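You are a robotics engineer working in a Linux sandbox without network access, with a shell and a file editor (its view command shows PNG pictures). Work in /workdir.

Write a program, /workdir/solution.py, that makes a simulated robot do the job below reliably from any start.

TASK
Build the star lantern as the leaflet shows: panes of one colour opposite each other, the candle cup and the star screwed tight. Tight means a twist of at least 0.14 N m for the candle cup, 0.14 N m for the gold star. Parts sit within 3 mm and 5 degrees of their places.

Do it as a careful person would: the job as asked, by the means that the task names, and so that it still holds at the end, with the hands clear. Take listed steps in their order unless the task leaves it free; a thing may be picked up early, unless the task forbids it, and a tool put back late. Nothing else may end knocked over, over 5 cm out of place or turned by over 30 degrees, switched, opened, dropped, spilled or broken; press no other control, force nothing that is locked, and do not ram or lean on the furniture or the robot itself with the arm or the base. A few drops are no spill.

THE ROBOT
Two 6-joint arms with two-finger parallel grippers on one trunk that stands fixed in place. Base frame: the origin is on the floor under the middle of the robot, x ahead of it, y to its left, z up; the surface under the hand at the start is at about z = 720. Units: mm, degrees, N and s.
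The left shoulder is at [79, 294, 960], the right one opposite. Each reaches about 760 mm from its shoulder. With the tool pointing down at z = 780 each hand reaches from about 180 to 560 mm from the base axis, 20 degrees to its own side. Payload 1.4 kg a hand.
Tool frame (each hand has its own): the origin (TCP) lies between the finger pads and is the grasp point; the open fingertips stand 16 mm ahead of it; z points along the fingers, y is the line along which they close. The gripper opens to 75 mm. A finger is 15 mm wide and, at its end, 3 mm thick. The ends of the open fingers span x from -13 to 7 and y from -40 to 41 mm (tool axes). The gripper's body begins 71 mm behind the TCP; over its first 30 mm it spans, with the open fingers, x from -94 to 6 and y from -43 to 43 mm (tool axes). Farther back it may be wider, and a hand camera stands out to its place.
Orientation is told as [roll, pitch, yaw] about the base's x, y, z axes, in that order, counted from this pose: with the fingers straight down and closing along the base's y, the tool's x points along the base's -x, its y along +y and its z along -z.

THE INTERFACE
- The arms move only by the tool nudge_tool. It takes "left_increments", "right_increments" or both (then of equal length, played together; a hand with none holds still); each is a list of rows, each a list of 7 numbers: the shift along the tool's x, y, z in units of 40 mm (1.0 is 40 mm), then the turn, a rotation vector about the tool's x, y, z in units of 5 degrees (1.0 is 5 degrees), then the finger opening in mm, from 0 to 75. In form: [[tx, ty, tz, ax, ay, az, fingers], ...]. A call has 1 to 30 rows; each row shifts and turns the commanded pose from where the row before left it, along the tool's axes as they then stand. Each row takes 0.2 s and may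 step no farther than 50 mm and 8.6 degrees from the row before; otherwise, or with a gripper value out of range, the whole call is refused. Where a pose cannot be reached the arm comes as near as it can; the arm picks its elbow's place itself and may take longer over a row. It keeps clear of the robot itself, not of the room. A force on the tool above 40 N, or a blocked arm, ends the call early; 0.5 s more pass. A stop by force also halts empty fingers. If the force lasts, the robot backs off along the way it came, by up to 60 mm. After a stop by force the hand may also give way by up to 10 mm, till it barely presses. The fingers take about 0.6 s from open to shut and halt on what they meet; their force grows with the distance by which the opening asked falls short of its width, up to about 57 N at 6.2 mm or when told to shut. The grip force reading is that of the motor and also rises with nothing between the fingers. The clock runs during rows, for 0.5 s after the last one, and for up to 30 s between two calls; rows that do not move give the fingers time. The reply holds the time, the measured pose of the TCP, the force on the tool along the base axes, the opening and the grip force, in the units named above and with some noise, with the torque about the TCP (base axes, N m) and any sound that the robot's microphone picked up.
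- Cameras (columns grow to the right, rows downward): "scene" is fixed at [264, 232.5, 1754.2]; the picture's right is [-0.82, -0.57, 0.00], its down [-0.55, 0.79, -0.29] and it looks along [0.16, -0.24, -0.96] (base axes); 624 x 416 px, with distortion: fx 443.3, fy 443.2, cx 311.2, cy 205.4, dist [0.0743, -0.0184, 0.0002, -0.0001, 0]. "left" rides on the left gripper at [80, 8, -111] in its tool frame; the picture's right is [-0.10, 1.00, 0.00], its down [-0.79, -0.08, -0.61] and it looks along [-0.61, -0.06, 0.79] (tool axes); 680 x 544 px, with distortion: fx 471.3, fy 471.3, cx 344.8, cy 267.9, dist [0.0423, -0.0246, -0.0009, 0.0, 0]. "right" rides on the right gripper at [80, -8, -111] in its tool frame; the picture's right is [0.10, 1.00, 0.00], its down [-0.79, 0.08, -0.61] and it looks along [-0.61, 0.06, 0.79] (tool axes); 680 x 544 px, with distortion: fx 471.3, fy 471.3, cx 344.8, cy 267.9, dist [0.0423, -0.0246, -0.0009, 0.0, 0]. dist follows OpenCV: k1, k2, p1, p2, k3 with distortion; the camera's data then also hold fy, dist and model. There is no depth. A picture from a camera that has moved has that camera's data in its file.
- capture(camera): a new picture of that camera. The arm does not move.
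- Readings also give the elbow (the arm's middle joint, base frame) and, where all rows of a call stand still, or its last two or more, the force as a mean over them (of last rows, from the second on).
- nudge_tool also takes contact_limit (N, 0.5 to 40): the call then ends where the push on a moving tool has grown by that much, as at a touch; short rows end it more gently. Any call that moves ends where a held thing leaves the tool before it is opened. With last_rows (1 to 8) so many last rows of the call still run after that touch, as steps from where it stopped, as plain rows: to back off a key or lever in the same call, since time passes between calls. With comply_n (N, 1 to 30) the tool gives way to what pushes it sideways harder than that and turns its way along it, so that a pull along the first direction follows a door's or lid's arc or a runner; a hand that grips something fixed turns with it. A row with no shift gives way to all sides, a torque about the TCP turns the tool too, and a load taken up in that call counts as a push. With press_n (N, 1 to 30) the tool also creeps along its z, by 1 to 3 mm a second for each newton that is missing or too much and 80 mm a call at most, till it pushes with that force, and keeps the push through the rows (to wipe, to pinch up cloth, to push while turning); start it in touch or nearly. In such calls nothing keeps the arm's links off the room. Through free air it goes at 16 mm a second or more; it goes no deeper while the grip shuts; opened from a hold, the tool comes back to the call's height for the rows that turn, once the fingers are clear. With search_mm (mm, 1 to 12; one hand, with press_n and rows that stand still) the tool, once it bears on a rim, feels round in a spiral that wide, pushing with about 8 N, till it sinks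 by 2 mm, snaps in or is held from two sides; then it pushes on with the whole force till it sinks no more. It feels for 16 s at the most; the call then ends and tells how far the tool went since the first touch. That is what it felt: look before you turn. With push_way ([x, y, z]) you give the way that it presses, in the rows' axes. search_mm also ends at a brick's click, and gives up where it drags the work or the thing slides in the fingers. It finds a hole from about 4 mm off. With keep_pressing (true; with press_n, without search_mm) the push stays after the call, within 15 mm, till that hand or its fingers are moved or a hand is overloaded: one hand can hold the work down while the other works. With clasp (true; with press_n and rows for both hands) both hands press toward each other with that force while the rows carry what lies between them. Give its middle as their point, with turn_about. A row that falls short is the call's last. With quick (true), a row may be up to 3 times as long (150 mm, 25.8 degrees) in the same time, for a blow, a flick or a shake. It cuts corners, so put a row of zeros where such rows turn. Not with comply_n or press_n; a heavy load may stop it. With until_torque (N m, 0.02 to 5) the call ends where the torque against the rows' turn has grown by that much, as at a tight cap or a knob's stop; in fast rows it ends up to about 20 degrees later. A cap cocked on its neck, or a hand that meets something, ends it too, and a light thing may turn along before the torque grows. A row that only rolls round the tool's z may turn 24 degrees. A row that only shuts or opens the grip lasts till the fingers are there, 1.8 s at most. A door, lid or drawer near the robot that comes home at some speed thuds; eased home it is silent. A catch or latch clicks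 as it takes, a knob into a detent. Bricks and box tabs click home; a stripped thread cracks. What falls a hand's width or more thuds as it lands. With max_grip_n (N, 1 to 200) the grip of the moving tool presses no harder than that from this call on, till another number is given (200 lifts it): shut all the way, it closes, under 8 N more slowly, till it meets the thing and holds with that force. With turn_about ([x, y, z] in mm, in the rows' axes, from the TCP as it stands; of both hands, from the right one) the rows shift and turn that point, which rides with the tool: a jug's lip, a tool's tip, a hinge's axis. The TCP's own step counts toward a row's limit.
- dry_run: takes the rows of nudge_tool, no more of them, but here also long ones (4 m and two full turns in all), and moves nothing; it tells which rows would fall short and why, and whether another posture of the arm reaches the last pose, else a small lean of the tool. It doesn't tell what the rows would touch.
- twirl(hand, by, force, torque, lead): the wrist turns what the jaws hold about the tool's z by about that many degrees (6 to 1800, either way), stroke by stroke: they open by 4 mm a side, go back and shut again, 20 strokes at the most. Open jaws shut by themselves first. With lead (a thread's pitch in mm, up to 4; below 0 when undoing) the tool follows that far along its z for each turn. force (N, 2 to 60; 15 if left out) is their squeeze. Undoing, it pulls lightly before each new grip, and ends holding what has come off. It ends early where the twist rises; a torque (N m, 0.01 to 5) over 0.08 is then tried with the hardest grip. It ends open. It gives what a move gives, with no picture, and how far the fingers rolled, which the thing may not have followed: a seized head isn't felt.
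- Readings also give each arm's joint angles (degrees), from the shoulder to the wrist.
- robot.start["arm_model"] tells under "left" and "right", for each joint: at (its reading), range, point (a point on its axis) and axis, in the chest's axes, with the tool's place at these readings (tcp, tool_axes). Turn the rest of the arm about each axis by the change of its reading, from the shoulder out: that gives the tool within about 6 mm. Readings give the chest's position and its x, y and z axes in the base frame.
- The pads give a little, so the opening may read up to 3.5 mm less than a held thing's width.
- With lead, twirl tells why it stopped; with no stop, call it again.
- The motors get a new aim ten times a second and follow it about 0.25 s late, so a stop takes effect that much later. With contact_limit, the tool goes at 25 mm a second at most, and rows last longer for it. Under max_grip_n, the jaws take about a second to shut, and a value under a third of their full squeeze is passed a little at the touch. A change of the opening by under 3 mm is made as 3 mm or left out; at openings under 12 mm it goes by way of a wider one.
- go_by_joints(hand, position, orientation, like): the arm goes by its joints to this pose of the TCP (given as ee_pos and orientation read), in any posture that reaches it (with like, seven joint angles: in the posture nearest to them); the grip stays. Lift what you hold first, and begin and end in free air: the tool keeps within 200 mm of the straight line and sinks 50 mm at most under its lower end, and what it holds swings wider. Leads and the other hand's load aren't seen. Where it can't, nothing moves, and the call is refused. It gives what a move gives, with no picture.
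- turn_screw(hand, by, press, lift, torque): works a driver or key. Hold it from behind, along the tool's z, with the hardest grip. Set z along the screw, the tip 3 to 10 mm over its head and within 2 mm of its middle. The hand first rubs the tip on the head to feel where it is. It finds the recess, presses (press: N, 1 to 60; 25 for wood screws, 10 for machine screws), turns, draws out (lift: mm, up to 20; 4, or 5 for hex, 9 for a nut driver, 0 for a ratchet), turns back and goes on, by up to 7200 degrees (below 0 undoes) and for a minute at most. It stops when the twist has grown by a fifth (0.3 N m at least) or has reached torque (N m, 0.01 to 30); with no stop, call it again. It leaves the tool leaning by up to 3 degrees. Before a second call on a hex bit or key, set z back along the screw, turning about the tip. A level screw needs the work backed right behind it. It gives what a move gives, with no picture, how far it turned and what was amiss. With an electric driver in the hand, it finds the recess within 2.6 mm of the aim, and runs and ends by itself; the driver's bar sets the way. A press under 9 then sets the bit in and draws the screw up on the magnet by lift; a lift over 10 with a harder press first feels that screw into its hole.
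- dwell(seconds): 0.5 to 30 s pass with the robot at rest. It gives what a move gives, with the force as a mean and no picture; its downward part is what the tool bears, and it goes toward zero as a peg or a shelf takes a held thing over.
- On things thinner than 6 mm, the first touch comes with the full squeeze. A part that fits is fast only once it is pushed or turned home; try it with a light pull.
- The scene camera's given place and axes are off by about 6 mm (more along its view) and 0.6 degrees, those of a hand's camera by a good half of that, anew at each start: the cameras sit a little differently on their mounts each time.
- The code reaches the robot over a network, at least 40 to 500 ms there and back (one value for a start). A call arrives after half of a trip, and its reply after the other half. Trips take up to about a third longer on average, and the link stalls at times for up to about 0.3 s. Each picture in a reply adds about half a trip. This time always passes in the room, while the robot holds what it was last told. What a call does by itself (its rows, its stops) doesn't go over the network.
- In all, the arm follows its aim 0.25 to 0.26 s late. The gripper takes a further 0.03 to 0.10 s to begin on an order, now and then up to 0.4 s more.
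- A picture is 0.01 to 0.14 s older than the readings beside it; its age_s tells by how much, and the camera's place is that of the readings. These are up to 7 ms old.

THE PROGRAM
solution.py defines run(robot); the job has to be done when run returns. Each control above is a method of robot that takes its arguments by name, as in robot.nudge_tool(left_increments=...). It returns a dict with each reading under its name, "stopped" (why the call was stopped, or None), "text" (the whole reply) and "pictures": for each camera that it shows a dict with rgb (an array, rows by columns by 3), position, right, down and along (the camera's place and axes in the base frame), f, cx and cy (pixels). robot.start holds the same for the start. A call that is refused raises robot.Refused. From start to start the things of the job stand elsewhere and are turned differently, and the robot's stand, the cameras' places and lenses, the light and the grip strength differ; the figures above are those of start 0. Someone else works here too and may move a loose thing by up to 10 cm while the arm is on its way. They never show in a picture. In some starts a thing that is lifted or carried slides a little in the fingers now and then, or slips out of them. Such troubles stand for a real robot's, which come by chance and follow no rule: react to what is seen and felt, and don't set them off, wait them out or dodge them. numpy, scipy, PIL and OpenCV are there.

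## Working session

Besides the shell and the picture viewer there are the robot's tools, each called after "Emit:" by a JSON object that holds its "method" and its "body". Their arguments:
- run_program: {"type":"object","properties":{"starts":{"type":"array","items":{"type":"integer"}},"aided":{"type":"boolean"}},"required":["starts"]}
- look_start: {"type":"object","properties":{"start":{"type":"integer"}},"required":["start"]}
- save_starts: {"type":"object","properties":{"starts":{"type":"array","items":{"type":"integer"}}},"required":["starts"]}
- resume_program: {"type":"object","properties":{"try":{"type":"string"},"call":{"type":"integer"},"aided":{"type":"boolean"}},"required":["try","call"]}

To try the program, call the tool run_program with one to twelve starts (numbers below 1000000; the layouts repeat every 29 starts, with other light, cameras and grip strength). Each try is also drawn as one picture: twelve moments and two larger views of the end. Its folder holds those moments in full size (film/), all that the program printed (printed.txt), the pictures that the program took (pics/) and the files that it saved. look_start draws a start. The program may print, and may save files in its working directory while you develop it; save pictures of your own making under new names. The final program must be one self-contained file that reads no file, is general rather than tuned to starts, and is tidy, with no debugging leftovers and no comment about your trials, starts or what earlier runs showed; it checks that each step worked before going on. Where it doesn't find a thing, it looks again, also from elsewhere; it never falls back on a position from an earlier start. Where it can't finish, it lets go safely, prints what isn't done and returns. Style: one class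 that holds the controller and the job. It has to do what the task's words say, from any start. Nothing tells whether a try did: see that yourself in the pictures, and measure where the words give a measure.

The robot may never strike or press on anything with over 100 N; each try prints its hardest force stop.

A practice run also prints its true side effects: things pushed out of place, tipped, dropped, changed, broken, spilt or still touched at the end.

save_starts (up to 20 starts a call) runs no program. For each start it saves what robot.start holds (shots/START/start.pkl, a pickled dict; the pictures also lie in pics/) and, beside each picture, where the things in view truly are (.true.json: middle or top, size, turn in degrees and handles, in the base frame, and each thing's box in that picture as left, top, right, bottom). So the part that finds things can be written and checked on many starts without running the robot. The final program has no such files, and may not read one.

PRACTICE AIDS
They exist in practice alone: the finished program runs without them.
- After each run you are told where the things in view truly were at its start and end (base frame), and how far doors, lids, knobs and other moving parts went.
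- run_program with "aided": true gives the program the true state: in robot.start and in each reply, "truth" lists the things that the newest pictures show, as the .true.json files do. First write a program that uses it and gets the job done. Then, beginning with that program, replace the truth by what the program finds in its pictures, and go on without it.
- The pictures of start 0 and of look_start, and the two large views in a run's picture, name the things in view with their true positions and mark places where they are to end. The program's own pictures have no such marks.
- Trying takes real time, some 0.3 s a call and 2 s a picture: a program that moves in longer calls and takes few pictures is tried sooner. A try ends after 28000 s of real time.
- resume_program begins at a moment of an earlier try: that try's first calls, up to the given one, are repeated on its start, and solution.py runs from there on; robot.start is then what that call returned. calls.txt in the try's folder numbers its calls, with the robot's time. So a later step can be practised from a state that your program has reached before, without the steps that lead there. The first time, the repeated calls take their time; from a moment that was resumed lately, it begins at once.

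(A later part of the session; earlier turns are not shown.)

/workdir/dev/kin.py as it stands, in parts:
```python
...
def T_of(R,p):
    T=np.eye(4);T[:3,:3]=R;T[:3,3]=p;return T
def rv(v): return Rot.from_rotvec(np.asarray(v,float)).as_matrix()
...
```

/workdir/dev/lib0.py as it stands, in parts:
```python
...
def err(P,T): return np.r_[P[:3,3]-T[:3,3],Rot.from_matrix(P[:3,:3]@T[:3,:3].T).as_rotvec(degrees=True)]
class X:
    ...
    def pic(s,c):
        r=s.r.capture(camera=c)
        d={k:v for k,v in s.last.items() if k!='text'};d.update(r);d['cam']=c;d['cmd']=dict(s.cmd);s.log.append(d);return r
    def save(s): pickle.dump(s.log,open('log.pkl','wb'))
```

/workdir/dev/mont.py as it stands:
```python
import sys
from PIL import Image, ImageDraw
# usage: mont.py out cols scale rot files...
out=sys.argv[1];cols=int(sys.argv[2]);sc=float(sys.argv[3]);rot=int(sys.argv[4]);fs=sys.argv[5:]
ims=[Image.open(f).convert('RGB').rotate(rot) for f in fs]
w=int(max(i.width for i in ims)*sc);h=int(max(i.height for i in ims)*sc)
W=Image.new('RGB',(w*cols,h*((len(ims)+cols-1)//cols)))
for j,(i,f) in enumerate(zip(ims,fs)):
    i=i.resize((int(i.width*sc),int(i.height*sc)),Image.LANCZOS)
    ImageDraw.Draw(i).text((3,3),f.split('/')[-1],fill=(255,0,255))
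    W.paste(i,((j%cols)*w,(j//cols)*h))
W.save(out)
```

View /workdir/tmp/m.png

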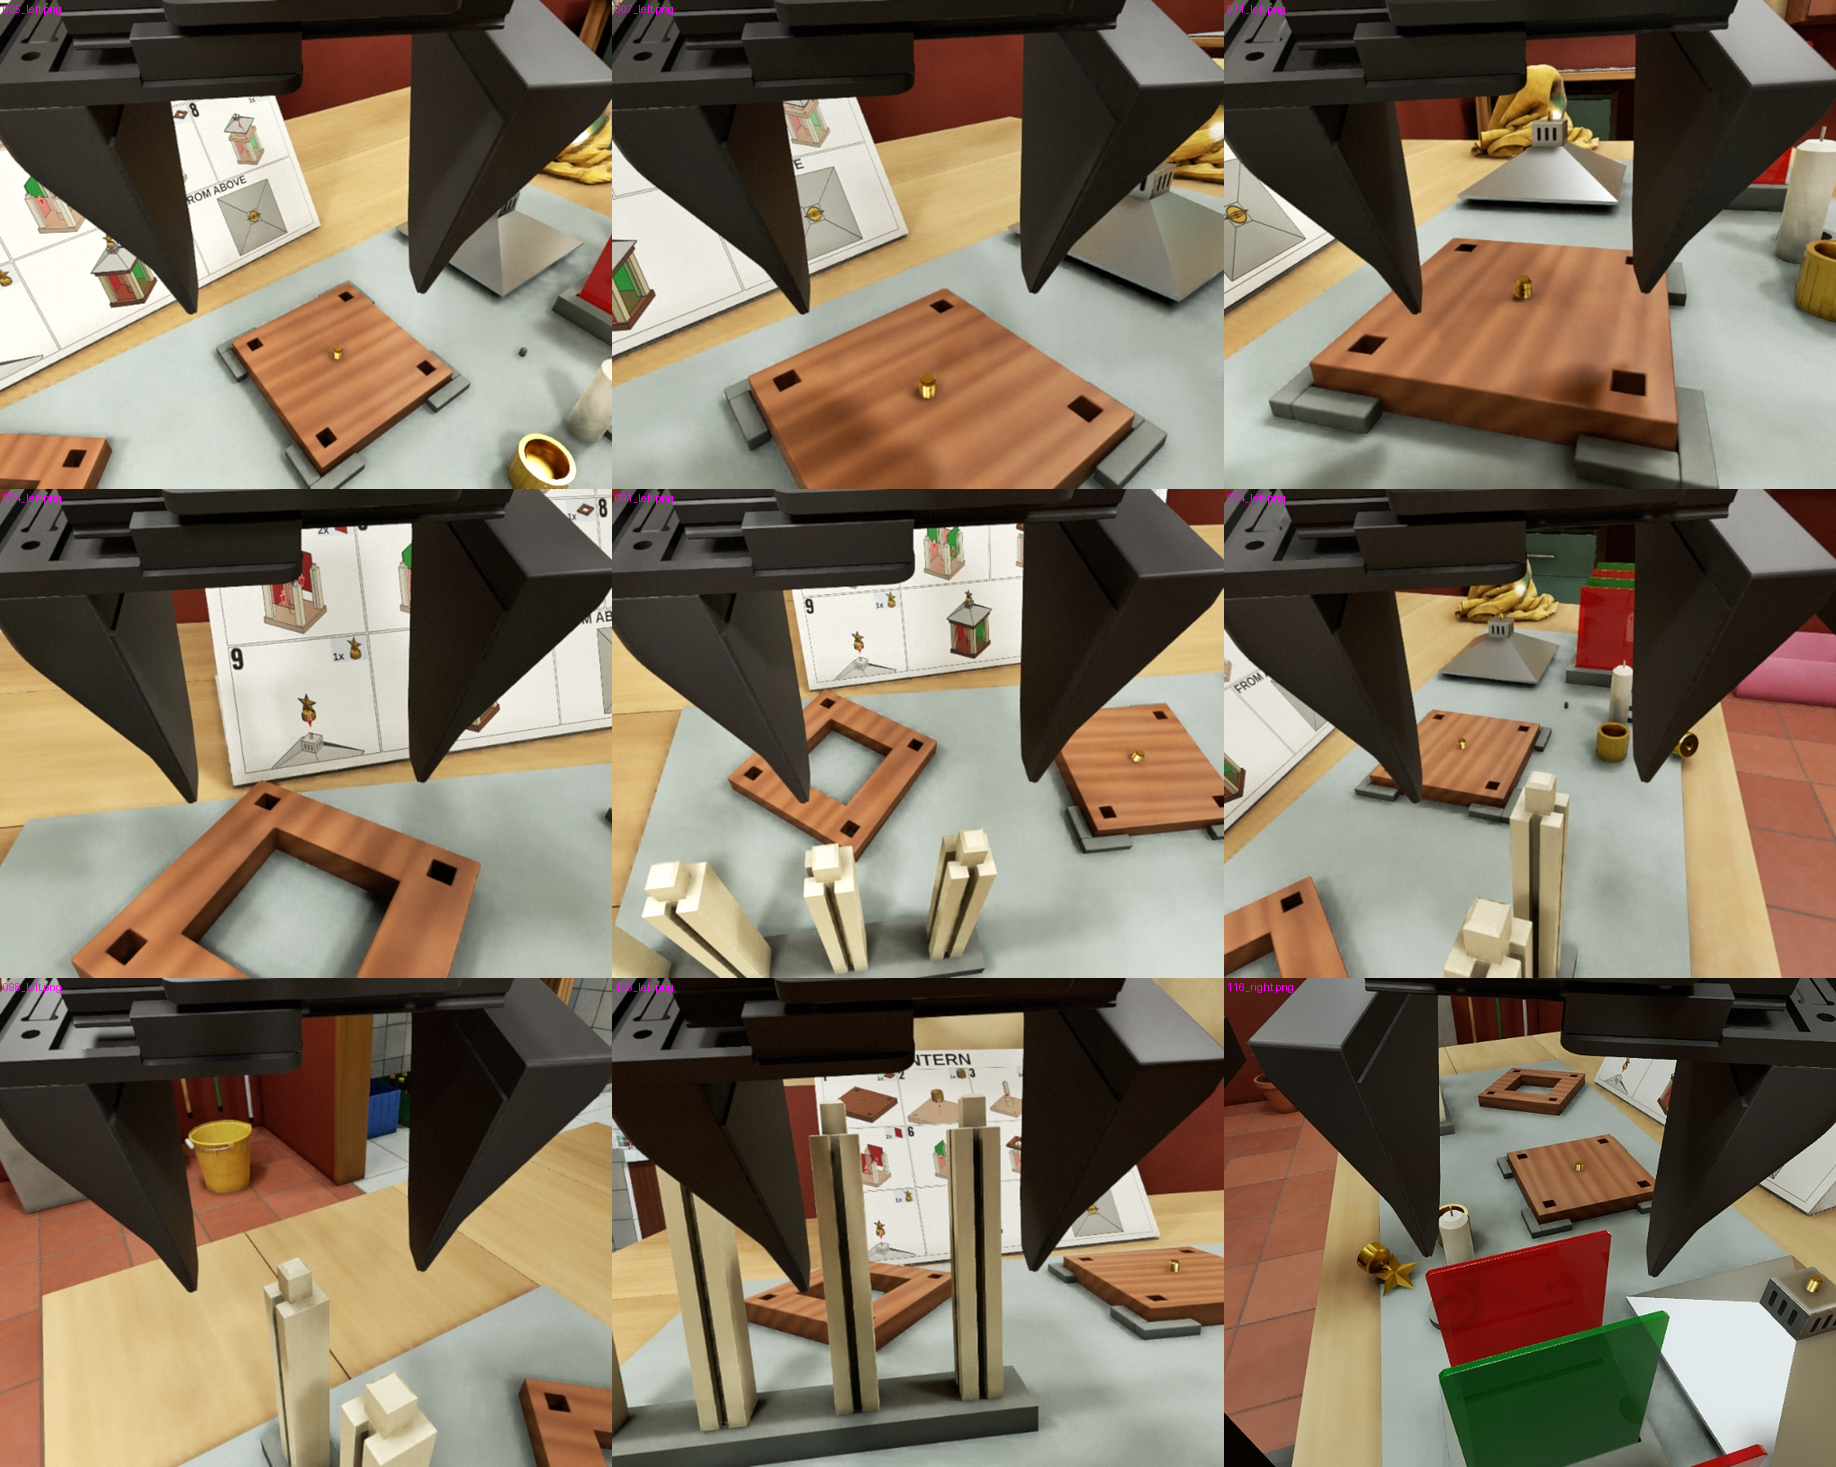

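View /workdir/tmp/m2.png

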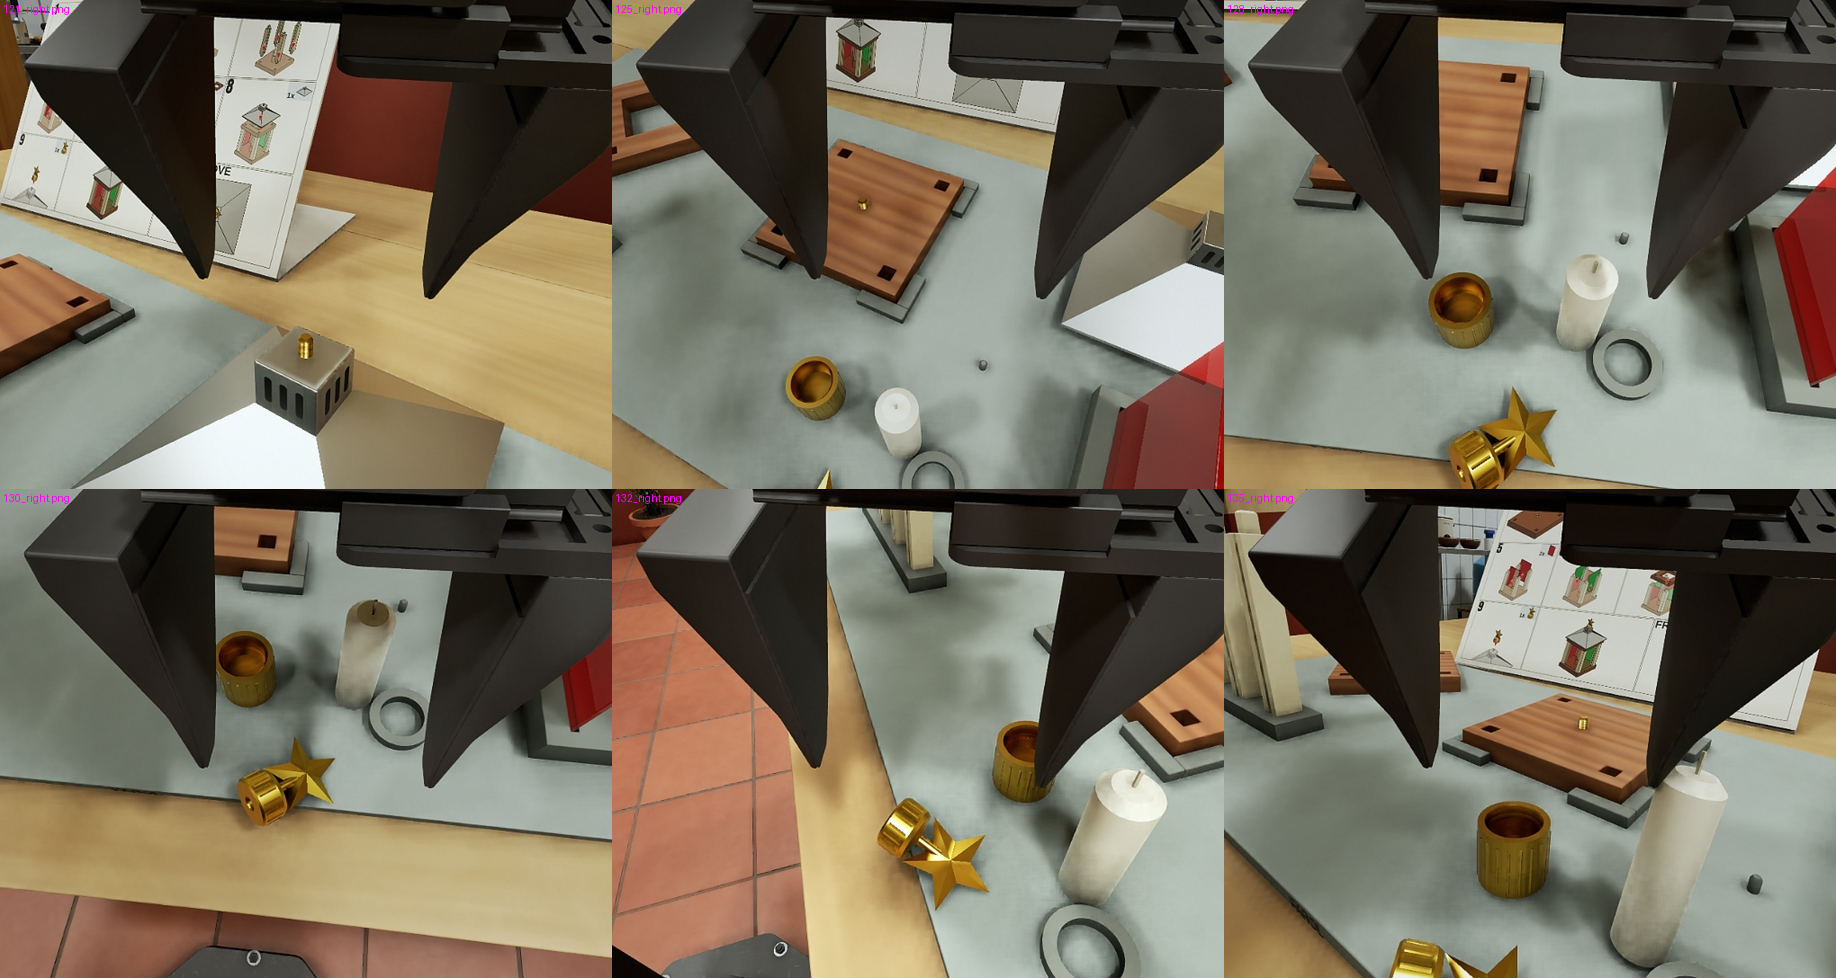

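```bash
cd /workdir
cd dev; cat > crop.py <<'EOF'
import sys
from PIL import Image, ImageDraw
# crop.py out scale  file x0 y0 x1 y1 ...
out=sys.argv[1];sc=int(sys.argv[2]);a=sys.argv[3:];ims=[]
for i in range(0,len(a),5):
    b=list(map(int,a[i+1:i+5]));im=Image.open(a[i]).convert('RGB').crop(b);ims.append(im.resize((im.width*sc,im.height*sc),Image.BICUBIC).rotate(180))
W=Image.new('RGB',(sum(i.width for i in ims),max(i.height for i in ims)));x=0
for i in ims: W.paste(i,(x,0));x+=i.width
W.save(out)
EOF
P=../runs/005_start0/pics; python3 crop.py ../tmp/m.png 5 $P/091_left.png 560 40 660 150 $P/094_left.png 330 20 450 240 $P/106_left.png 240 330 470 430; python3 - <<'EOF'
import numpy as np,cv2
for h in('left','right'):
    o=[]
    for s in range(1,29):
        im=cv2.imread(f'/workdir/shots/{s}/pics/000_{h}.png').astype(float)
        o.append((im.max(2)<70)*255.)
    cv2.imwrite(f'/workdir/tmp/f_{h}.png',np.mean(o,0))
EOF
python3 mont.py ../tmp/m2.png 2 1 0 ../tmp/f_left.png ../tmp/f_right.png
```

```text
[ WARN:0@3.007] global loadsave.cpp:1063 imwrite_ Unsupported depth image for selected encoder is fallbacked to CV_8U.
```

View /workdir/tmp/m.png

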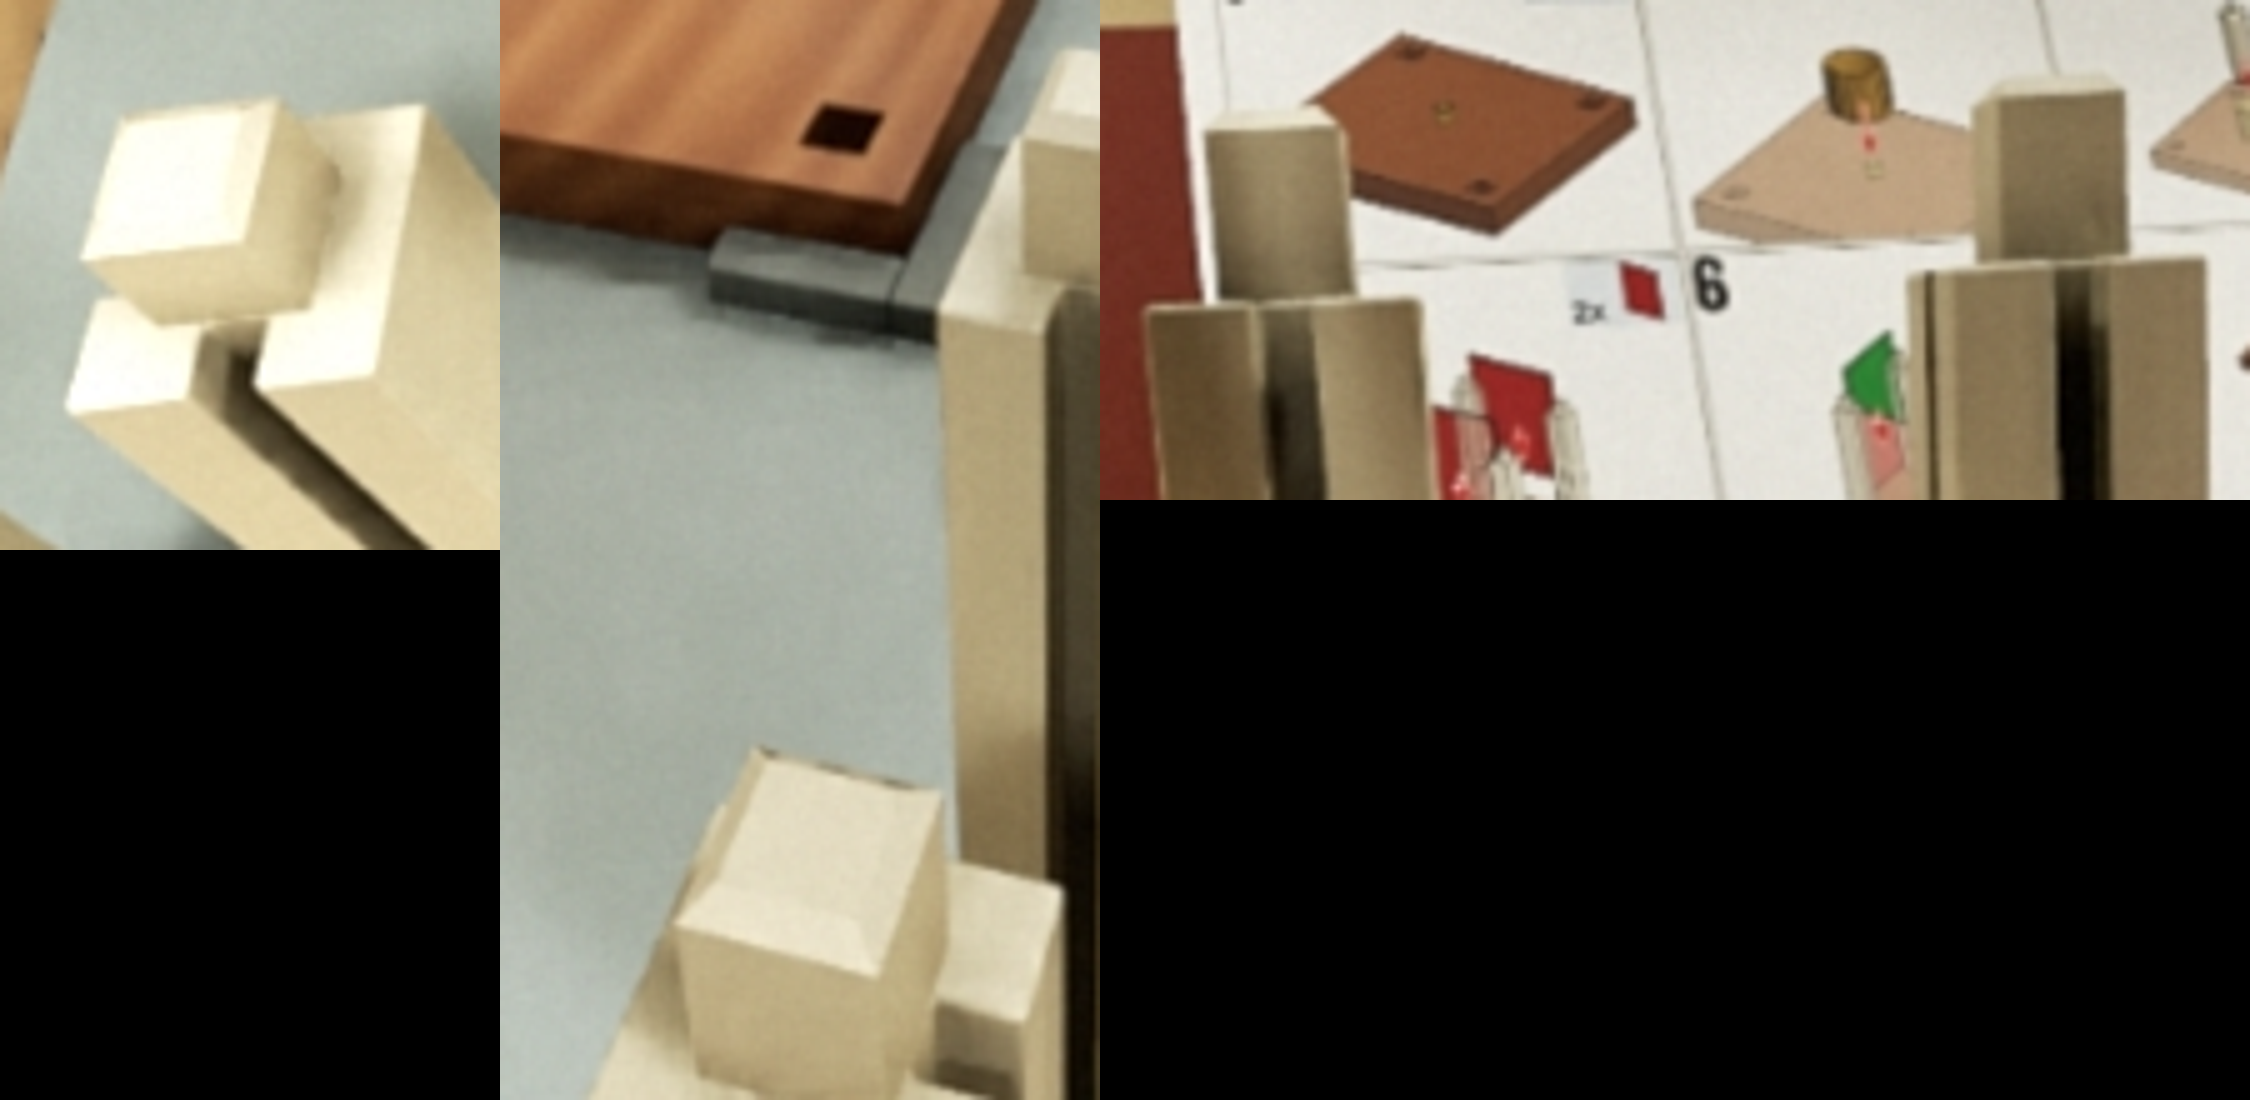

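View /workdir/tmp/m2.png

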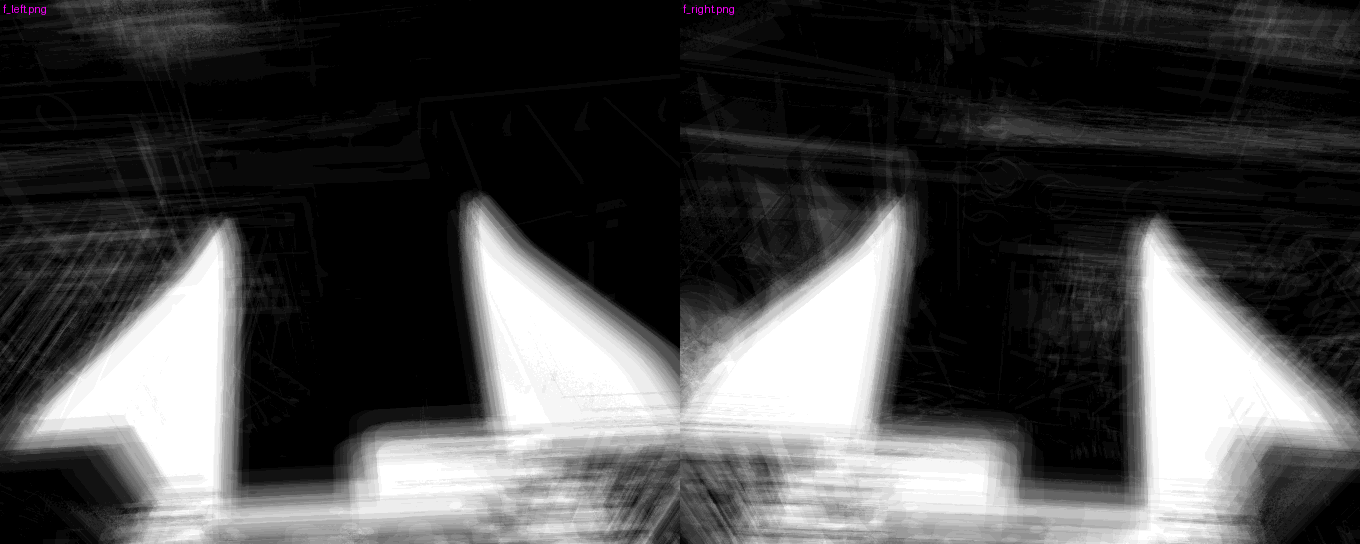

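```bash
cd /workdir/dev; cat > vis0.py <<'EOF'
import cv2
class View:
    def __init__(s,pic):
        s.rgb=pic['rgb'];s.f=np.array([pic['f'],pic.get('fy',pic['f'])]);s.c=np.array([pic['cx'],pic['cy']]);s.k=np.array(pic['dist'])
        U,_,V=np.linalg.svd(np.array([pic['right'],pic['down'],pic['along']]).T)
        s.T=T_of(U@V,pic['position']);s.T0=s.T.copy()
        s.im=s.rgb.astype(np.float32)
        s.H,s.W=s.rgb.shape[:2];s.mask=np.zeros((s.H,s.W),bool)
    def cam(s,Pc):
        z=np.maximum(Pc[...,2],1.0);x=Pc[...,0]/z;y=Pc[...,1]/z;r2=np.minimum(x*x+y*y,2.0);k=s.k
        g=1+r2*(k[0]+r2*k[1])
        return np.stack([x*g+2*k[2]*x*y+k[3]*(r2+2*x*x),y*g+k[2]*(r2+2*y*y)+2*k[3]*x*y],-1)*s.f+s.c
    def proj(s,P,T=None):
        T=s.T if T is None else T
        return s.cam((np.asarray(P,float)-T[:3,3])@T[:3,:3])
    def ray(s,uv):
        K=np.array([[s.f[0],0,s.c[0]],[0,s.f[1],s.c[1]],[0,0,1]])
        xy=cv2.undistortPoints(np.asarray(uv,float).reshape(-1,1,2),K,s.k).reshape(-1,2)
        d=np.c_[xy,np.ones(len(xy))]@s.T[:3,:3].T
        return d/np.linalg.norm(d,axis=1)[:,None]
    def onz(s,uv,z):
        d=s.ray(uv);return s.T[:3,3]+d*((z-s.T[2,3])/d[:,2])[:,None]
def box_edges(lo,hi,bottom=True,top=True,vert=True):
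    x0,y0,z0=lo;x1,y1,z1=hi;c=[(x0,y0),(x1,y0),(x1,y1),(x0,y1)];E=[]
    for i in range(4):
        a,b=c[i],c[(i+1)%4]
        if top:E.append([(*a,z1),(*b,z1)])
        if bottom:E.append([(*a,z0),(*b,z0)])
        if vert:E.append([(*a,z0),(*a,z1)])
    return E
def hidden(P,eye,boxes,eps=0.4):
    out=np.zeros(len(P),bool);d=eye-P
    d=np.where(np.abs(d)<1e-9,1e-9,d)
    for lo,hi in boxes:
        t0=(np.array(lo)+eps-P)/d;t1=(np.array(hi)-eps-P)/d
        a=np.minimum(t0,t1).max(1);b=np.maximum(t0,t1).min(1)
        out|=(a<b)&(b>0)&(a<1)
    return out
def profiles(v,uv,n,R,wid=2):
    t=np.arange(-R-1,R+1.01,0.5);tg=np.c_[-n[:,1],n[:,0]];acc=0
    for o in np.arange(-wid,wid+0.1,1.0):
        M=(uv+o*tg)[:,None,:]+t[None,:,None]*n[:,None,:]
        acc=acc+cv2.remap(v.im,M[...,0].astype(np.float32),M[...,1].astype(np.float32),cv2.INTER_LINEAR,borderMode=cv2.BORDER_REPLICATE)
    acc/=2*wid+1
    g=acc[:,4:]-acc[:,:-4]
    return t[2:-2],np.linalg.norm(g,axis=2)/(np.linalg.norm(acc[:,2:-2],axis=2)+60)
def perturb(T,d): return T@T_of(rv(np.radians(d[3:6])),d[:3])
def draw(v,E,boxes,name,sc=2,T=None):
    im=cv2.resize(v.rgb[...,::-1],None,fx=sc,fy=sc,interpolation=cv2.INTER_CUBIC)
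    E=np.array(E,float)
    P=np.concatenate([a+np.linspace(0,1,int(np.linalg.norm(b-a)/1.5)+2)[:,None]*(b-a) for a,b in E])
    P=P[~hidden(P,v.T[:3,3],boxes)&((P-v.T[:3,3])@v.T[:3,2]>20)]
    for u in (v.proj(P)+0.5)*sc-0.5:
        if 0<=u[0]<im.shape[1]-1 and 0<=u[1]<im.shape[0]-1: im[int(round(u[1])),int(round(u[0]))]=(255,0,255)
    cv2.imwrite(name,im)
EOF
cat > meas.py <<'EOF'
exec(open('kin.py').read());exec(open('lib0.py').read());exec(open('vis0.py').read())
from scipy.optimize import least_squares
log=pickle.load(open('../runs/005_start0/log.pkl','rb'))
V=[View(d['pictures'][d['cam']]) for d in log]
for v,d in zip(V,log):
    if d['cam']!='scene':
        m=cv2.imread(f"../tmp/f_{d['cam']}.png",0)>110;m[440:]|=True;m[470:,235:345]=False if d['cam']=='left' else m[470:,235:345]
        v.mask=cv2.dilate(m.astype(np.uint8),np.ones((25,25),np.uint8))>0
B=np.array([560,10,729.])
p0=dict(h=18,ho=50,hw=5.5,b1=66,b2=76,bl=30,bh=10,rx0=-150,rx1=-110,ry0=180,ry1=400,rh=12,sh=144,pw=10,gw=2,tw=5,qx0=-175,qx1=-65,qy0=-403,qy1=-207,qh=20,bx0=-215,bx1=125,by=420)
def model(p):
    E=box_edges((-65,-65,0),(65,65,p['h']),bottom=False);X=[((-65,-65,0),(65,65,p['h']))]
    for sx in(-1,1):
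        for sy in(-1,1):
            E+=box_edges((sx*p['ho']-p['hw'],sy*p['ho']-p['hw'],0),(sx*p['ho']+p['hw'],sy*p['ho']+p['hw'],p['h']),False,True,False)
            a,b,l=p['b1'],p['b2'],p['bl']
            poly=np.array([(b,b),(b,b-l),(a,b-l),(a,a),(b-l,a),(b-l,b)])*(sx,sy)
            for i in (0,1,4,5):
                E.append([(*poly[i],p['bh']),(*poly[(i+1)%6],p['bh'])])
            for q in ((poly[0],poly[2]),(poly[0],poly[4])):
                X.append(((*np.minimum(*q),0),(*np.maximum(*q),p['bh'])))
    for b in (((p['rx0'],p['ry0'],0),(p['rx1'],p['ry1'],p['rh'])),((p['qx0'],p['qy0'],0),(p['qx1'],p['qy1'],p['qh']))):
        E+=box_edges(*b,bottom=False);X.append(b)
    E+=box_edges((p['bx0'],-p['by'],-9),(p['bx1'],p['by'],0),False,True,False)
    for i in range(4):
        x,y=-130,200+60*i;w=p['pw']
        b=((x-w,y-w,p['rh']),(x+w,y+w,p['sh']));E+=box_edges(*b,bottom=False);X.append(b)
        E+=[[(x-w,y+s*p['gw'],p['rh']),(x-w,y+s*p['gw'],p['sh'])] for s in(-1,1)]+[[(x+s*p['gw'],y+w,p['rh']),(x+s*p['gw'],y+w,p['sh'])] for s in(-1,1)]
        w=p['tw'];b=((x-w,y-w,p['sh']),(x+w,y+w,155));E+=box_edges(*b,bottom=False,top=False);X.append(b)
    return np.array(E,float)+B,[(np.array(a)+B,np.array(b)+B) for a,b in X]
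def samples(v,E,X,sp=5):
    I=[];U=[]
    for i,(a,b) in enumerate(E):
        if max((a-v.T[:3,3])@v.T[:3,2],(b-v.T[:3,3])@v.T[:3,2])<30: continue
        n=int(np.clip(np.linalg.norm(np.diff(v.proj([a,b]),axis=0))/sp,2,80));I+=[i]*n;U+=list((np.arange(n)+0.7)/(n+0.4))
    I=np.array(I);U=np.array(U);P=E[I,0]+U[:,None]*(E[I,1]-E[I,0]);uv=v.proj(P)
    ok=~hidden(P,v.T[:3,3],X)&((P-v.T[:3,3])@v.T[:3,2]>30)&(uv>5).all(1)&(uv<[v.W-6,v.H-6]).all(1)
    ok[ok]&=~v.mask[uv[ok,1].astype(int),uv[ok,0].astype(int)]
    I,U,P,uv=I[ok],U[ok],P[ok],uv[ok]
    d=E[I,1]-E[I,0];d/=np.linalg.norm(d,axis=1)[:,None];t=v.proj(P+d)-uv;t/=np.linalg.norm(t,axis=1)[:,None]
    return I,U,P,uv,np.c_[-t[:,1],t[:,0]]
def match(v,uv,n,sig):
    t,r=profiles(v,uv,n,int(3*sig+2))
    pk=(r[:,1:-1]>r[:,:-2])&(r[:,1:-1]>=r[:,2:])
    sc=np.minimum(r[:,1:-1],0.25)*pk*np.exp(-t[1:-1]**2/2/sig**2);j=sc.argmax(1)+1;k=np.arange(len(j))
    a,b,c=r[k,j-1],r[k,j],r[k,j+1]
    return t[j]+0.25*(a-c)/np.minimum(a-2*b+c,-1e-9).clip(None,-1e-6).astype(float).clip(-10,-1e-6)*pk[k,j-1],np.clip(sc.max(1)/0.08,0,1)
def coarse(v,E,X,R=60):
    I,U,P,uv,n=samples(v,E,X)
    if len(P)<20: return
    g=cv2.GaussianBlur(v.im,(0,0),1.2);gx=cv2.Sobel(g,-1,1,0)/8;gy=cv2.Sobel(g,-1,0,1)/8;nm=np.linalg.norm(g,axis=2)+60
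    maps=[]
    for k in range(12):
        a=k*np.pi/12;al=np.linalg.norm(gx*np.cos(a)+gy*np.sin(a),axis=2)/nm;ac=np.linalg.norm(-gx*np.sin(a)+gy*np.cos(a),axis=2)/nm
        m=np.clip((al-1.5*ac)/0.04,0,1)*~v.mask
        maps.append(np.pad(cv2.GaussianBlur(cv2.dilate(m.astype(np.float32),np.ones((3,3))),(0,0),1.5),R+100))
    best=(-1,)
    for ro in np.arange(-6,6.1,1.5):
        T=perturb(v.T,[0,0,0,0,0,ro]);u=np.round(v.proj(P,T)).astype(int)+100;o=np.round((np.arctan2(n[:,1],n[:,0])-np.radians(ro))/np.pi*12).astype(int)%12
        S=sum(maps[k][y:y+2*R+1,x:x+2*R+1] for (x,y),k in zip(u,o))
        j=np.unravel_index(S.argmax(),S.shape)
        if S[j]>best[0]: best=(S[j],T,np.array([j[1]-R,j[0]-R]))
    _,T,sh=best;tg=v.proj(P,T)+sh
    r=least_squares(lambda d:np.r_[(v.proj(P,perturb(T,d))-tg).ravel(),d[:3]*3],np.zeros(6));v.T=perturb(T,r.x)
def refine(v,E,X,sigs=(6,4,3,2,1.5,1)):
    for sig in sigs:
        I,U,P,uv,n=samples(v,E,X)
        if len(P)<20: return 0,0
        t,w=match(v,uv,n,sig)
        f=lambda d:np.r_[(((v.proj(P,perturb(v.T,d))-uv)*n).sum(1)-t)*w,(perturb(v.T,d)[:3,3]-v.T0[:3,3])*0.02]
        r=least_squares(f,np.zeros(6),loss='cauchy',f_scale=sig/2);v.T=perturb(v.T,r.x)
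    return len(P),np.mean((np.abs(r.fun[:-3])<0.7)&(w>0.5))
if __name__=='__main__':
    E,X=model(p0)
    for i,v in enumerate(V):
        coarse(v,E,X);q=refine(v,E,X);print(i,q,err(v.T,v.T0))
        draw(v,E,X,f'../tmp/d{i:02d}.png',1)
    pickle.dump([v.T for v in V],open('../tmp/T.pkl','wb'))
EOF
time python3 meas.py; cd ../tmp; python3 ../dev/mont.py m.png 3 1 180 d01.png d04.png d12.png d17.png d20.png d25.png
```

```text
0 (636, np.float64(0.7641509433962265)) [ 1.69  4.64  0.92 -1.34 -0.42 -0.66]
1 (324, np.float64(0.7160493827160493)) [ 2.59  5.52 -0.35 -1.   -0.15 -0.54]
2 (343, np.float64(0.5043731778425656)) [-0.45 -1.74 -1.39  0.51 -0.86  0.3 ]
3 (364, np.float64(0.6208791208791209)) [ 1.2   0.88 -1.72  0.03 -0.77 -0.1 ]
4 (431, np.float64(0.5498839907192575)) [ 2.43  2.14 -1.18 -0.92 -0.02 -0.83]
5 (268, np.float64(0.7649253731343284)) [ 1.63  8.24 -0.62 -0.24  0.37 -1.18]
6 (297, np.float64(0.7811447811447811)) [ 2.33  4.94 -0.16 -0.37 -0.11 -1.29]
7 (312, np.float64(0.7147435897435898)) [ 2.03  3.89 -1.27 -0.82  0.05 -0.91]
8 (221, np.float64(0.8099547511312217)) [ 1.6   5.08 -1.05 -0.99 -0.37 -1.1 ]
9 (39, np.float64(0.8974358974358975)) [ 1.04  2.26  3.04 -0.83  0.1  -0.92]
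10 (57, np.float64(0.47368421052631576)) [-2.76 44.37 18.54  6.37  3.43  4.93]
11 (228, np.float64(0.8289473684210527)) [ 2.09  7.24 -0.99 -1.12 -0.38 -0.94]
12 (723, np.float64(0.686030428769018)) [ 1.65  4.7   0.76 -1.42 -0.53 -0.82]
13 (555, np.float64(0.781981981981982)) [ 2.69  2.59  0.78 -1.08 -0.34 -0.37]
14 (377, np.float64(0.7161803713527851)) [-4.3   1.99  6.05 -1.13 -0.43 -0.93]
15 (920, np.float64(0.7434782608695653)) [ 0.86  5.86  2.05 -0.94 -0.63 -0.44]
16 (756, np.float64(0.7870370370370371)) [ 0.47  5.8   3.35 -0.44 -0.29 -0.91]
17 (1332, np.float64(0.6238738738738738)) [-0.06  6.26 -4.89 -0.64 -1.34 -1.28]
18 (1101, np.float64(0.7629427792915532)) [ 1.18  4.52  2.99 -0.87 -0.31 -1.18]
19 (863, np.float64(0.8296639629200464)) [ 0.02  4.74  0.56 -1.04 -1.47 -0.61]
20 (268, np.float64(0.6082089552238806)) [ 1.66  6.47 -0.46  1.64  2.15  0.18]
21 (278, np.float64(0.7050359712230215)) [-0.34 -4.9  -3.49  1.13  3.02  0.3 ]
22 (291, np.float64(0.25773195876288657)) [-1.51 16.76  2.06  4.06  1.25 -3.11]
23 (149, np.float64(0.7248322147651006)) [ 1.2  -2.52 -5.21  0.93  2.92  1.19]
24 (289, np.float64(0.4913494809688581)) [ 1.42 10.71 -3.43  0.61  3.47  1.25]
25 (244, np.float64(0.6967213114754098)) [ 2.6  -2.54 -4.07  0.18  2.42  0.31]
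26 (152, np.float64(0.743421052631579)) [ 6.26 -1.23  3.07 -0.03  3.69  0.17]
27 (63, np.float64(0.746031746031746)) [ 2.34 -5.13  9.01  1.79  2.17  0.13]
28 (97, np.float64(0.6907216494845361)) [ 17.05 -10.01  12.36  -1.46   7.43   0.49]
29 (333, np.float64(0.8348348348348348)) [ 1.51 -6.91 -3.01 -1.58  3.34  1.79]
30 (256, np.float64(0.70703125)) [ 1.35 -3.51 -6.26 -0.1   2.63  1.2 ]
31 (248, np.float64(0.7580645161290323)) [ 0.63  5.54 -4.49  3.08  0.86  0.5 ]
32 (500, np.float64(0.792)) [-5.03  3.55 12.9   0.3   0.34 -0.6 ]
real	0m43.306s
user	0m34.884s
sys	0m8.624s
```

View /workdir/tmp/m.png

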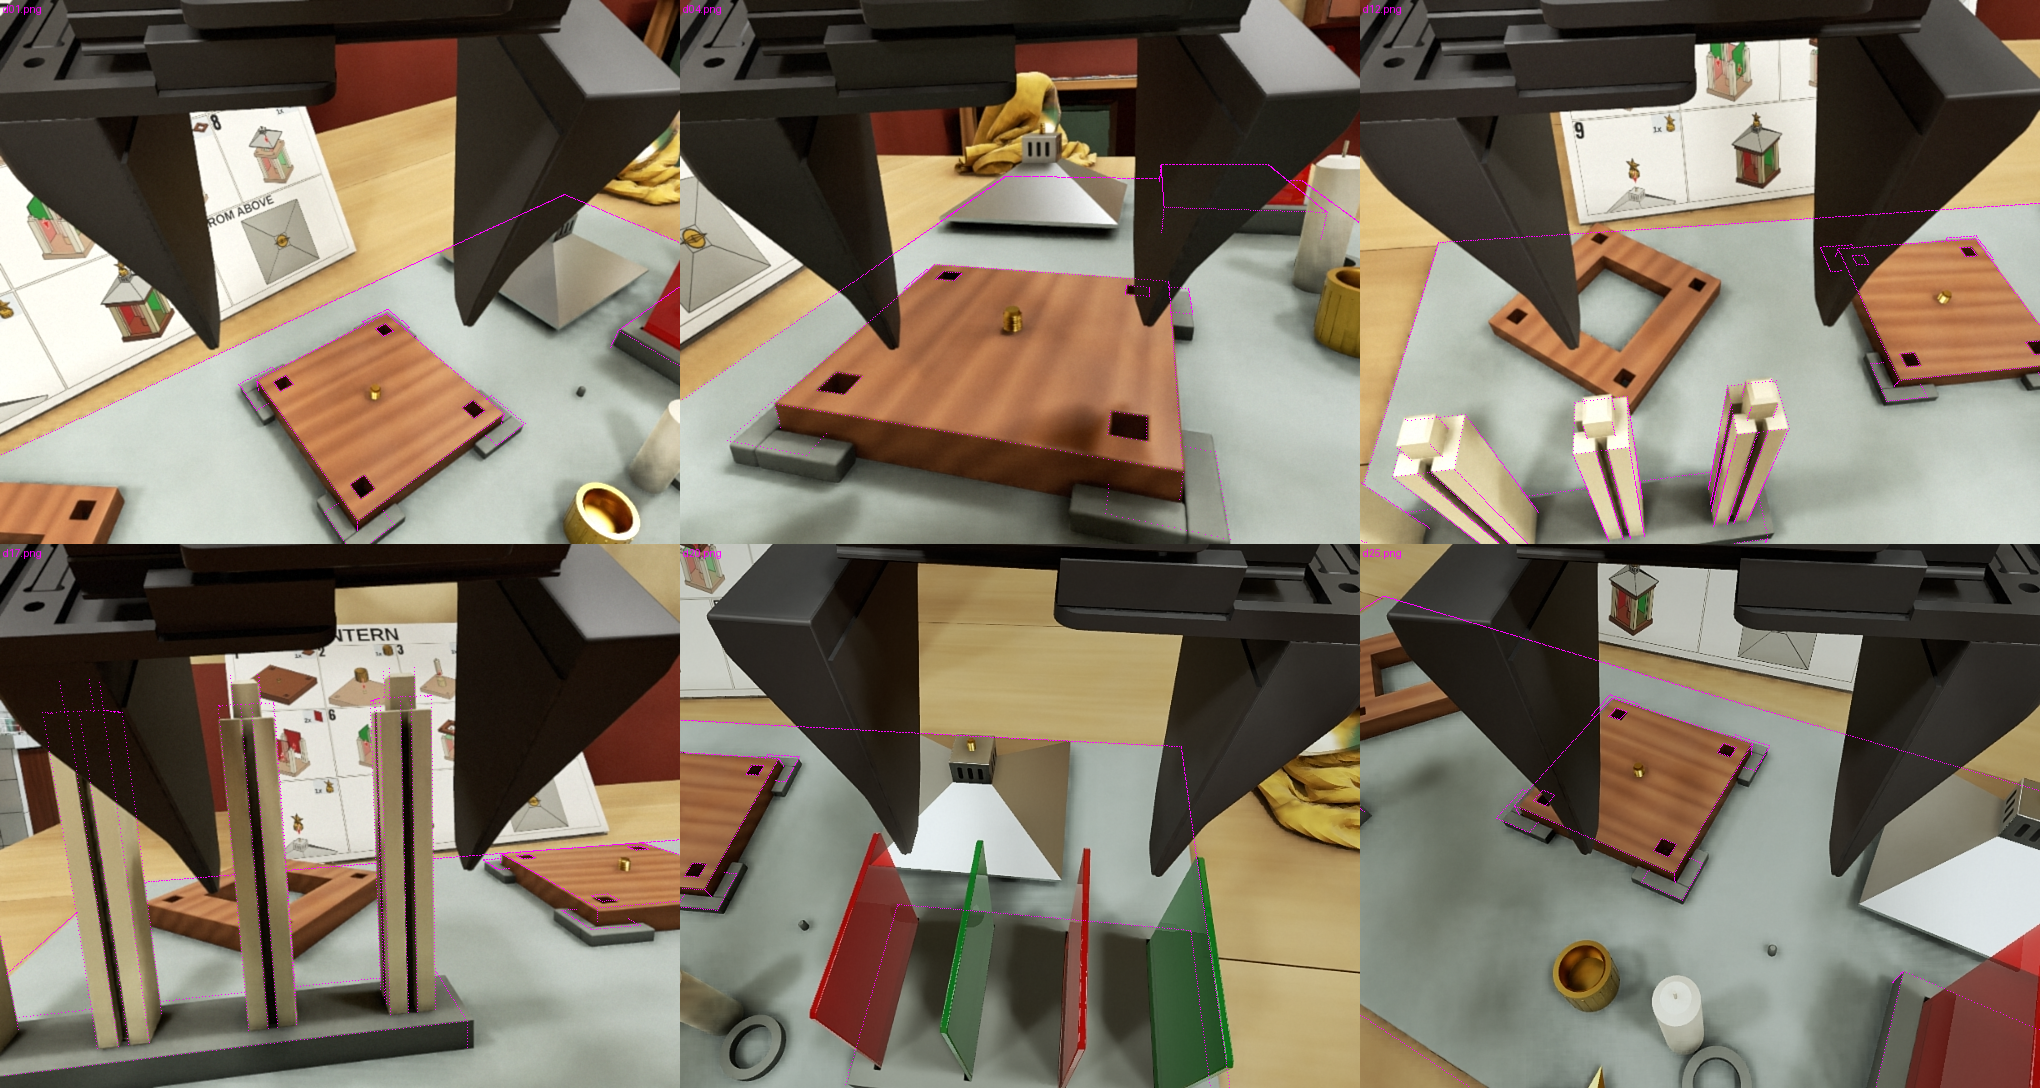

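```bash
cd /workdir/dev; cat > meas2.py <<'EOF'
exec(open('meas.py').read().split("if __name__")[0])
Ts=pickle.load(open('../tmp/T.pkl','rb'))
for v,T in zip(V,Ts): v.T=T
p=dict(p0);p.update(bl=40,bh=8,rx0=-147,rx1=-113,ry0=175,ry1=405,rh=13,sh=143,qx0=-174,qx1=-66,qh=20,qy1=-205,qy0=-405)
use=[0,1,2,3,4,5,6,7,8,11,12,13,14,15,16,17,18,19,20,21,23,24,25,26,27,29,30,31]
keys=list(p)
for sig in (5,4,3,2,2,1.5,1,1):
    E,X=model(p);dE=[]
    for k in keys:
        q=dict(p);q[k]+=0.1;dE.append((model(q)[0]-E)/0.1)
    N=len(keys)+6*len(use);H=np.zeros((N,N));g=np.zeros(N);tot=[]
    for j,i in enumerate(use):
        v=V[i];I,U,P,uv,n=samples(v,E,X,4);t,w=match(v,uv,n,sig);w=w/(1+(t/(sig*0.6))**2)
        J=np.zeros((len(P),N))
        for a,d in enumerate(dE):
            dP=d[I,0]+U[:,None]*(d[I,1]-d[I,0]);J[:,a]=((v.proj(P+dP*0.1)-uv)*n).sum(1)/0.1
        for a in range(6):
            J[:,len(keys)+6*j+a]=((v.proj(P,perturb(v.T,np.eye(6)[a]*0.01))-uv)*n).sum(1)/0.01
        H+=J.T@(J*w[:,None]);g+=J.T@(w*t);tot.append(np.median(np.abs(t)))
    d=np.linalg.solve(H+0.05*np.eye(N),g)
    for a,k in enumerate(keys):p[k]+=d[a]
    for j,i in enumerate(use):V[i].T=perturb(V[i].T,d[len(keys)+6*j:][:6])
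print({k:round(float(x),2) for k,x in p.items()});print(np.array(tot))
E,X=model(p)
for i in use:
    print(i,err(V[i].T,V[i].T0));draw(V[i],E,X,f'../tmp/d{i:02d}.png',1)
pickle.dump([v.T for v in V],open('../tmp/T2.pkl','wb'))
EOF
time python3 meas2.py; cd ../tmp; python3 ../dev/mont.py m.png 2 1 180 d04.png d17.png d20.png d26.png
```

```text
{'h': 17.61, 'ho': 50.08, 'hw': 5.21, 'b1': 66.04, 'b2': 75.66, 'bl': 39.92, 'bh': 7.53, 'rx0': -148.13, 'rx1': -112.0, 'ry0': 176.13, 'ry1': 404.1, 'rh': 13.64, 'sh': 142.17, 'pw': 9.89, 'gw': 1.87, 'tw': 4.98, 'qx0': -174.66, 'qx1': -65.79, 'qy0': -400.06, 'qy1': -208.43, 'qh': 20.89, 'bx0': -214.98, 'bx1': 124.83, 'by': 419.91}
[0.17 0.12 0.42 0.47 0.25 0.15 0.13 0.16 0.11 0.1  0.21 0.33 0.22 0.19 0.28 0.29 0.26 0.24 0.31 0.29 0.15 0.4  0.19 0.24 0.26 0.12 0.22 0.11]
0 [ 0.84  4.34 -0.47 -1.31 -0.59 -0.63]
1 [ 2.49  5.89 -0.74 -1.04 -0.17 -0.57]
2 [ 0.   -0.64 -1.96  0.28 -0.79  0.12]
3 [ 0.77  0.55 -1.96  0.12 -0.82  0.01]
4 [ 2.9   1.7  -2.8  -1.13 -0.1  -0.88]
5 [ 1.58  8.45 -1.15 -0.32  0.33 -1.18]
6 [ 2.24  4.66 -0.82 -0.39 -0.19 -1.16]
7 [ 1.66  4.05 -2.38 -0.88 -0.1  -0.94]
8 [ 0.8   4.48 -0.92 -0.88 -0.41 -1.  ]
11 [ 1.46  6.96 -1.44 -1.08 -0.47 -0.9 ]
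12 [ 0.78  4.52 -0.72 -1.39 -0.74 -0.81]
13 [ 2.68  2.87 -1.55 -1.28 -0.4  -0.4 ]
14 [-3.8   3.15  2.49 -1.   -0.48 -0.94]
15 [ 0.34  6.16  0.06 -1.02 -0.8  -0.47]
16 [-0.06  5.67  0.9  -0.45 -0.56 -0.87]
17 [ 1.12  5.63  0.99 -0.54 -0.52 -1.15]
18 [ 0.28  4.36  0.63 -0.86 -0.58 -1.14]
19 [ 0.32  4.54 -1.5  -1.02 -1.5  -0.65]
20 [ 0.77  5.38 -1.71  1.75  1.97  0.28]
21 [-0.6  -7.77 -4.57  1.33  2.94  0.4 ]
23 [-1.67 -4.09 -2.59  0.68  2.98  0.87]
24 [ 0.93 10.95 -3.96  0.59  3.38  1.2 ]
25 [ 2.98 -4.71 -0.87  0.37  2.81  0.41]
26 [ 7.18 -0.9   3.63 -0.49  3.91  0.18]
27 [ 7.16 -3.15 12.17  1.1   3.51 -0.08]
29 [ 1.7  -7.24 -3.89 -1.45  3.32  1.81]
30 [ 1.86 -4.25 -1.35 -0.14  3.19  1.17]
31 [ 3.02  6.05 -1.94  2.94  1.26  0.54]
real	0m15.650s
user	0m25.507s
sys	0m1.373s
```

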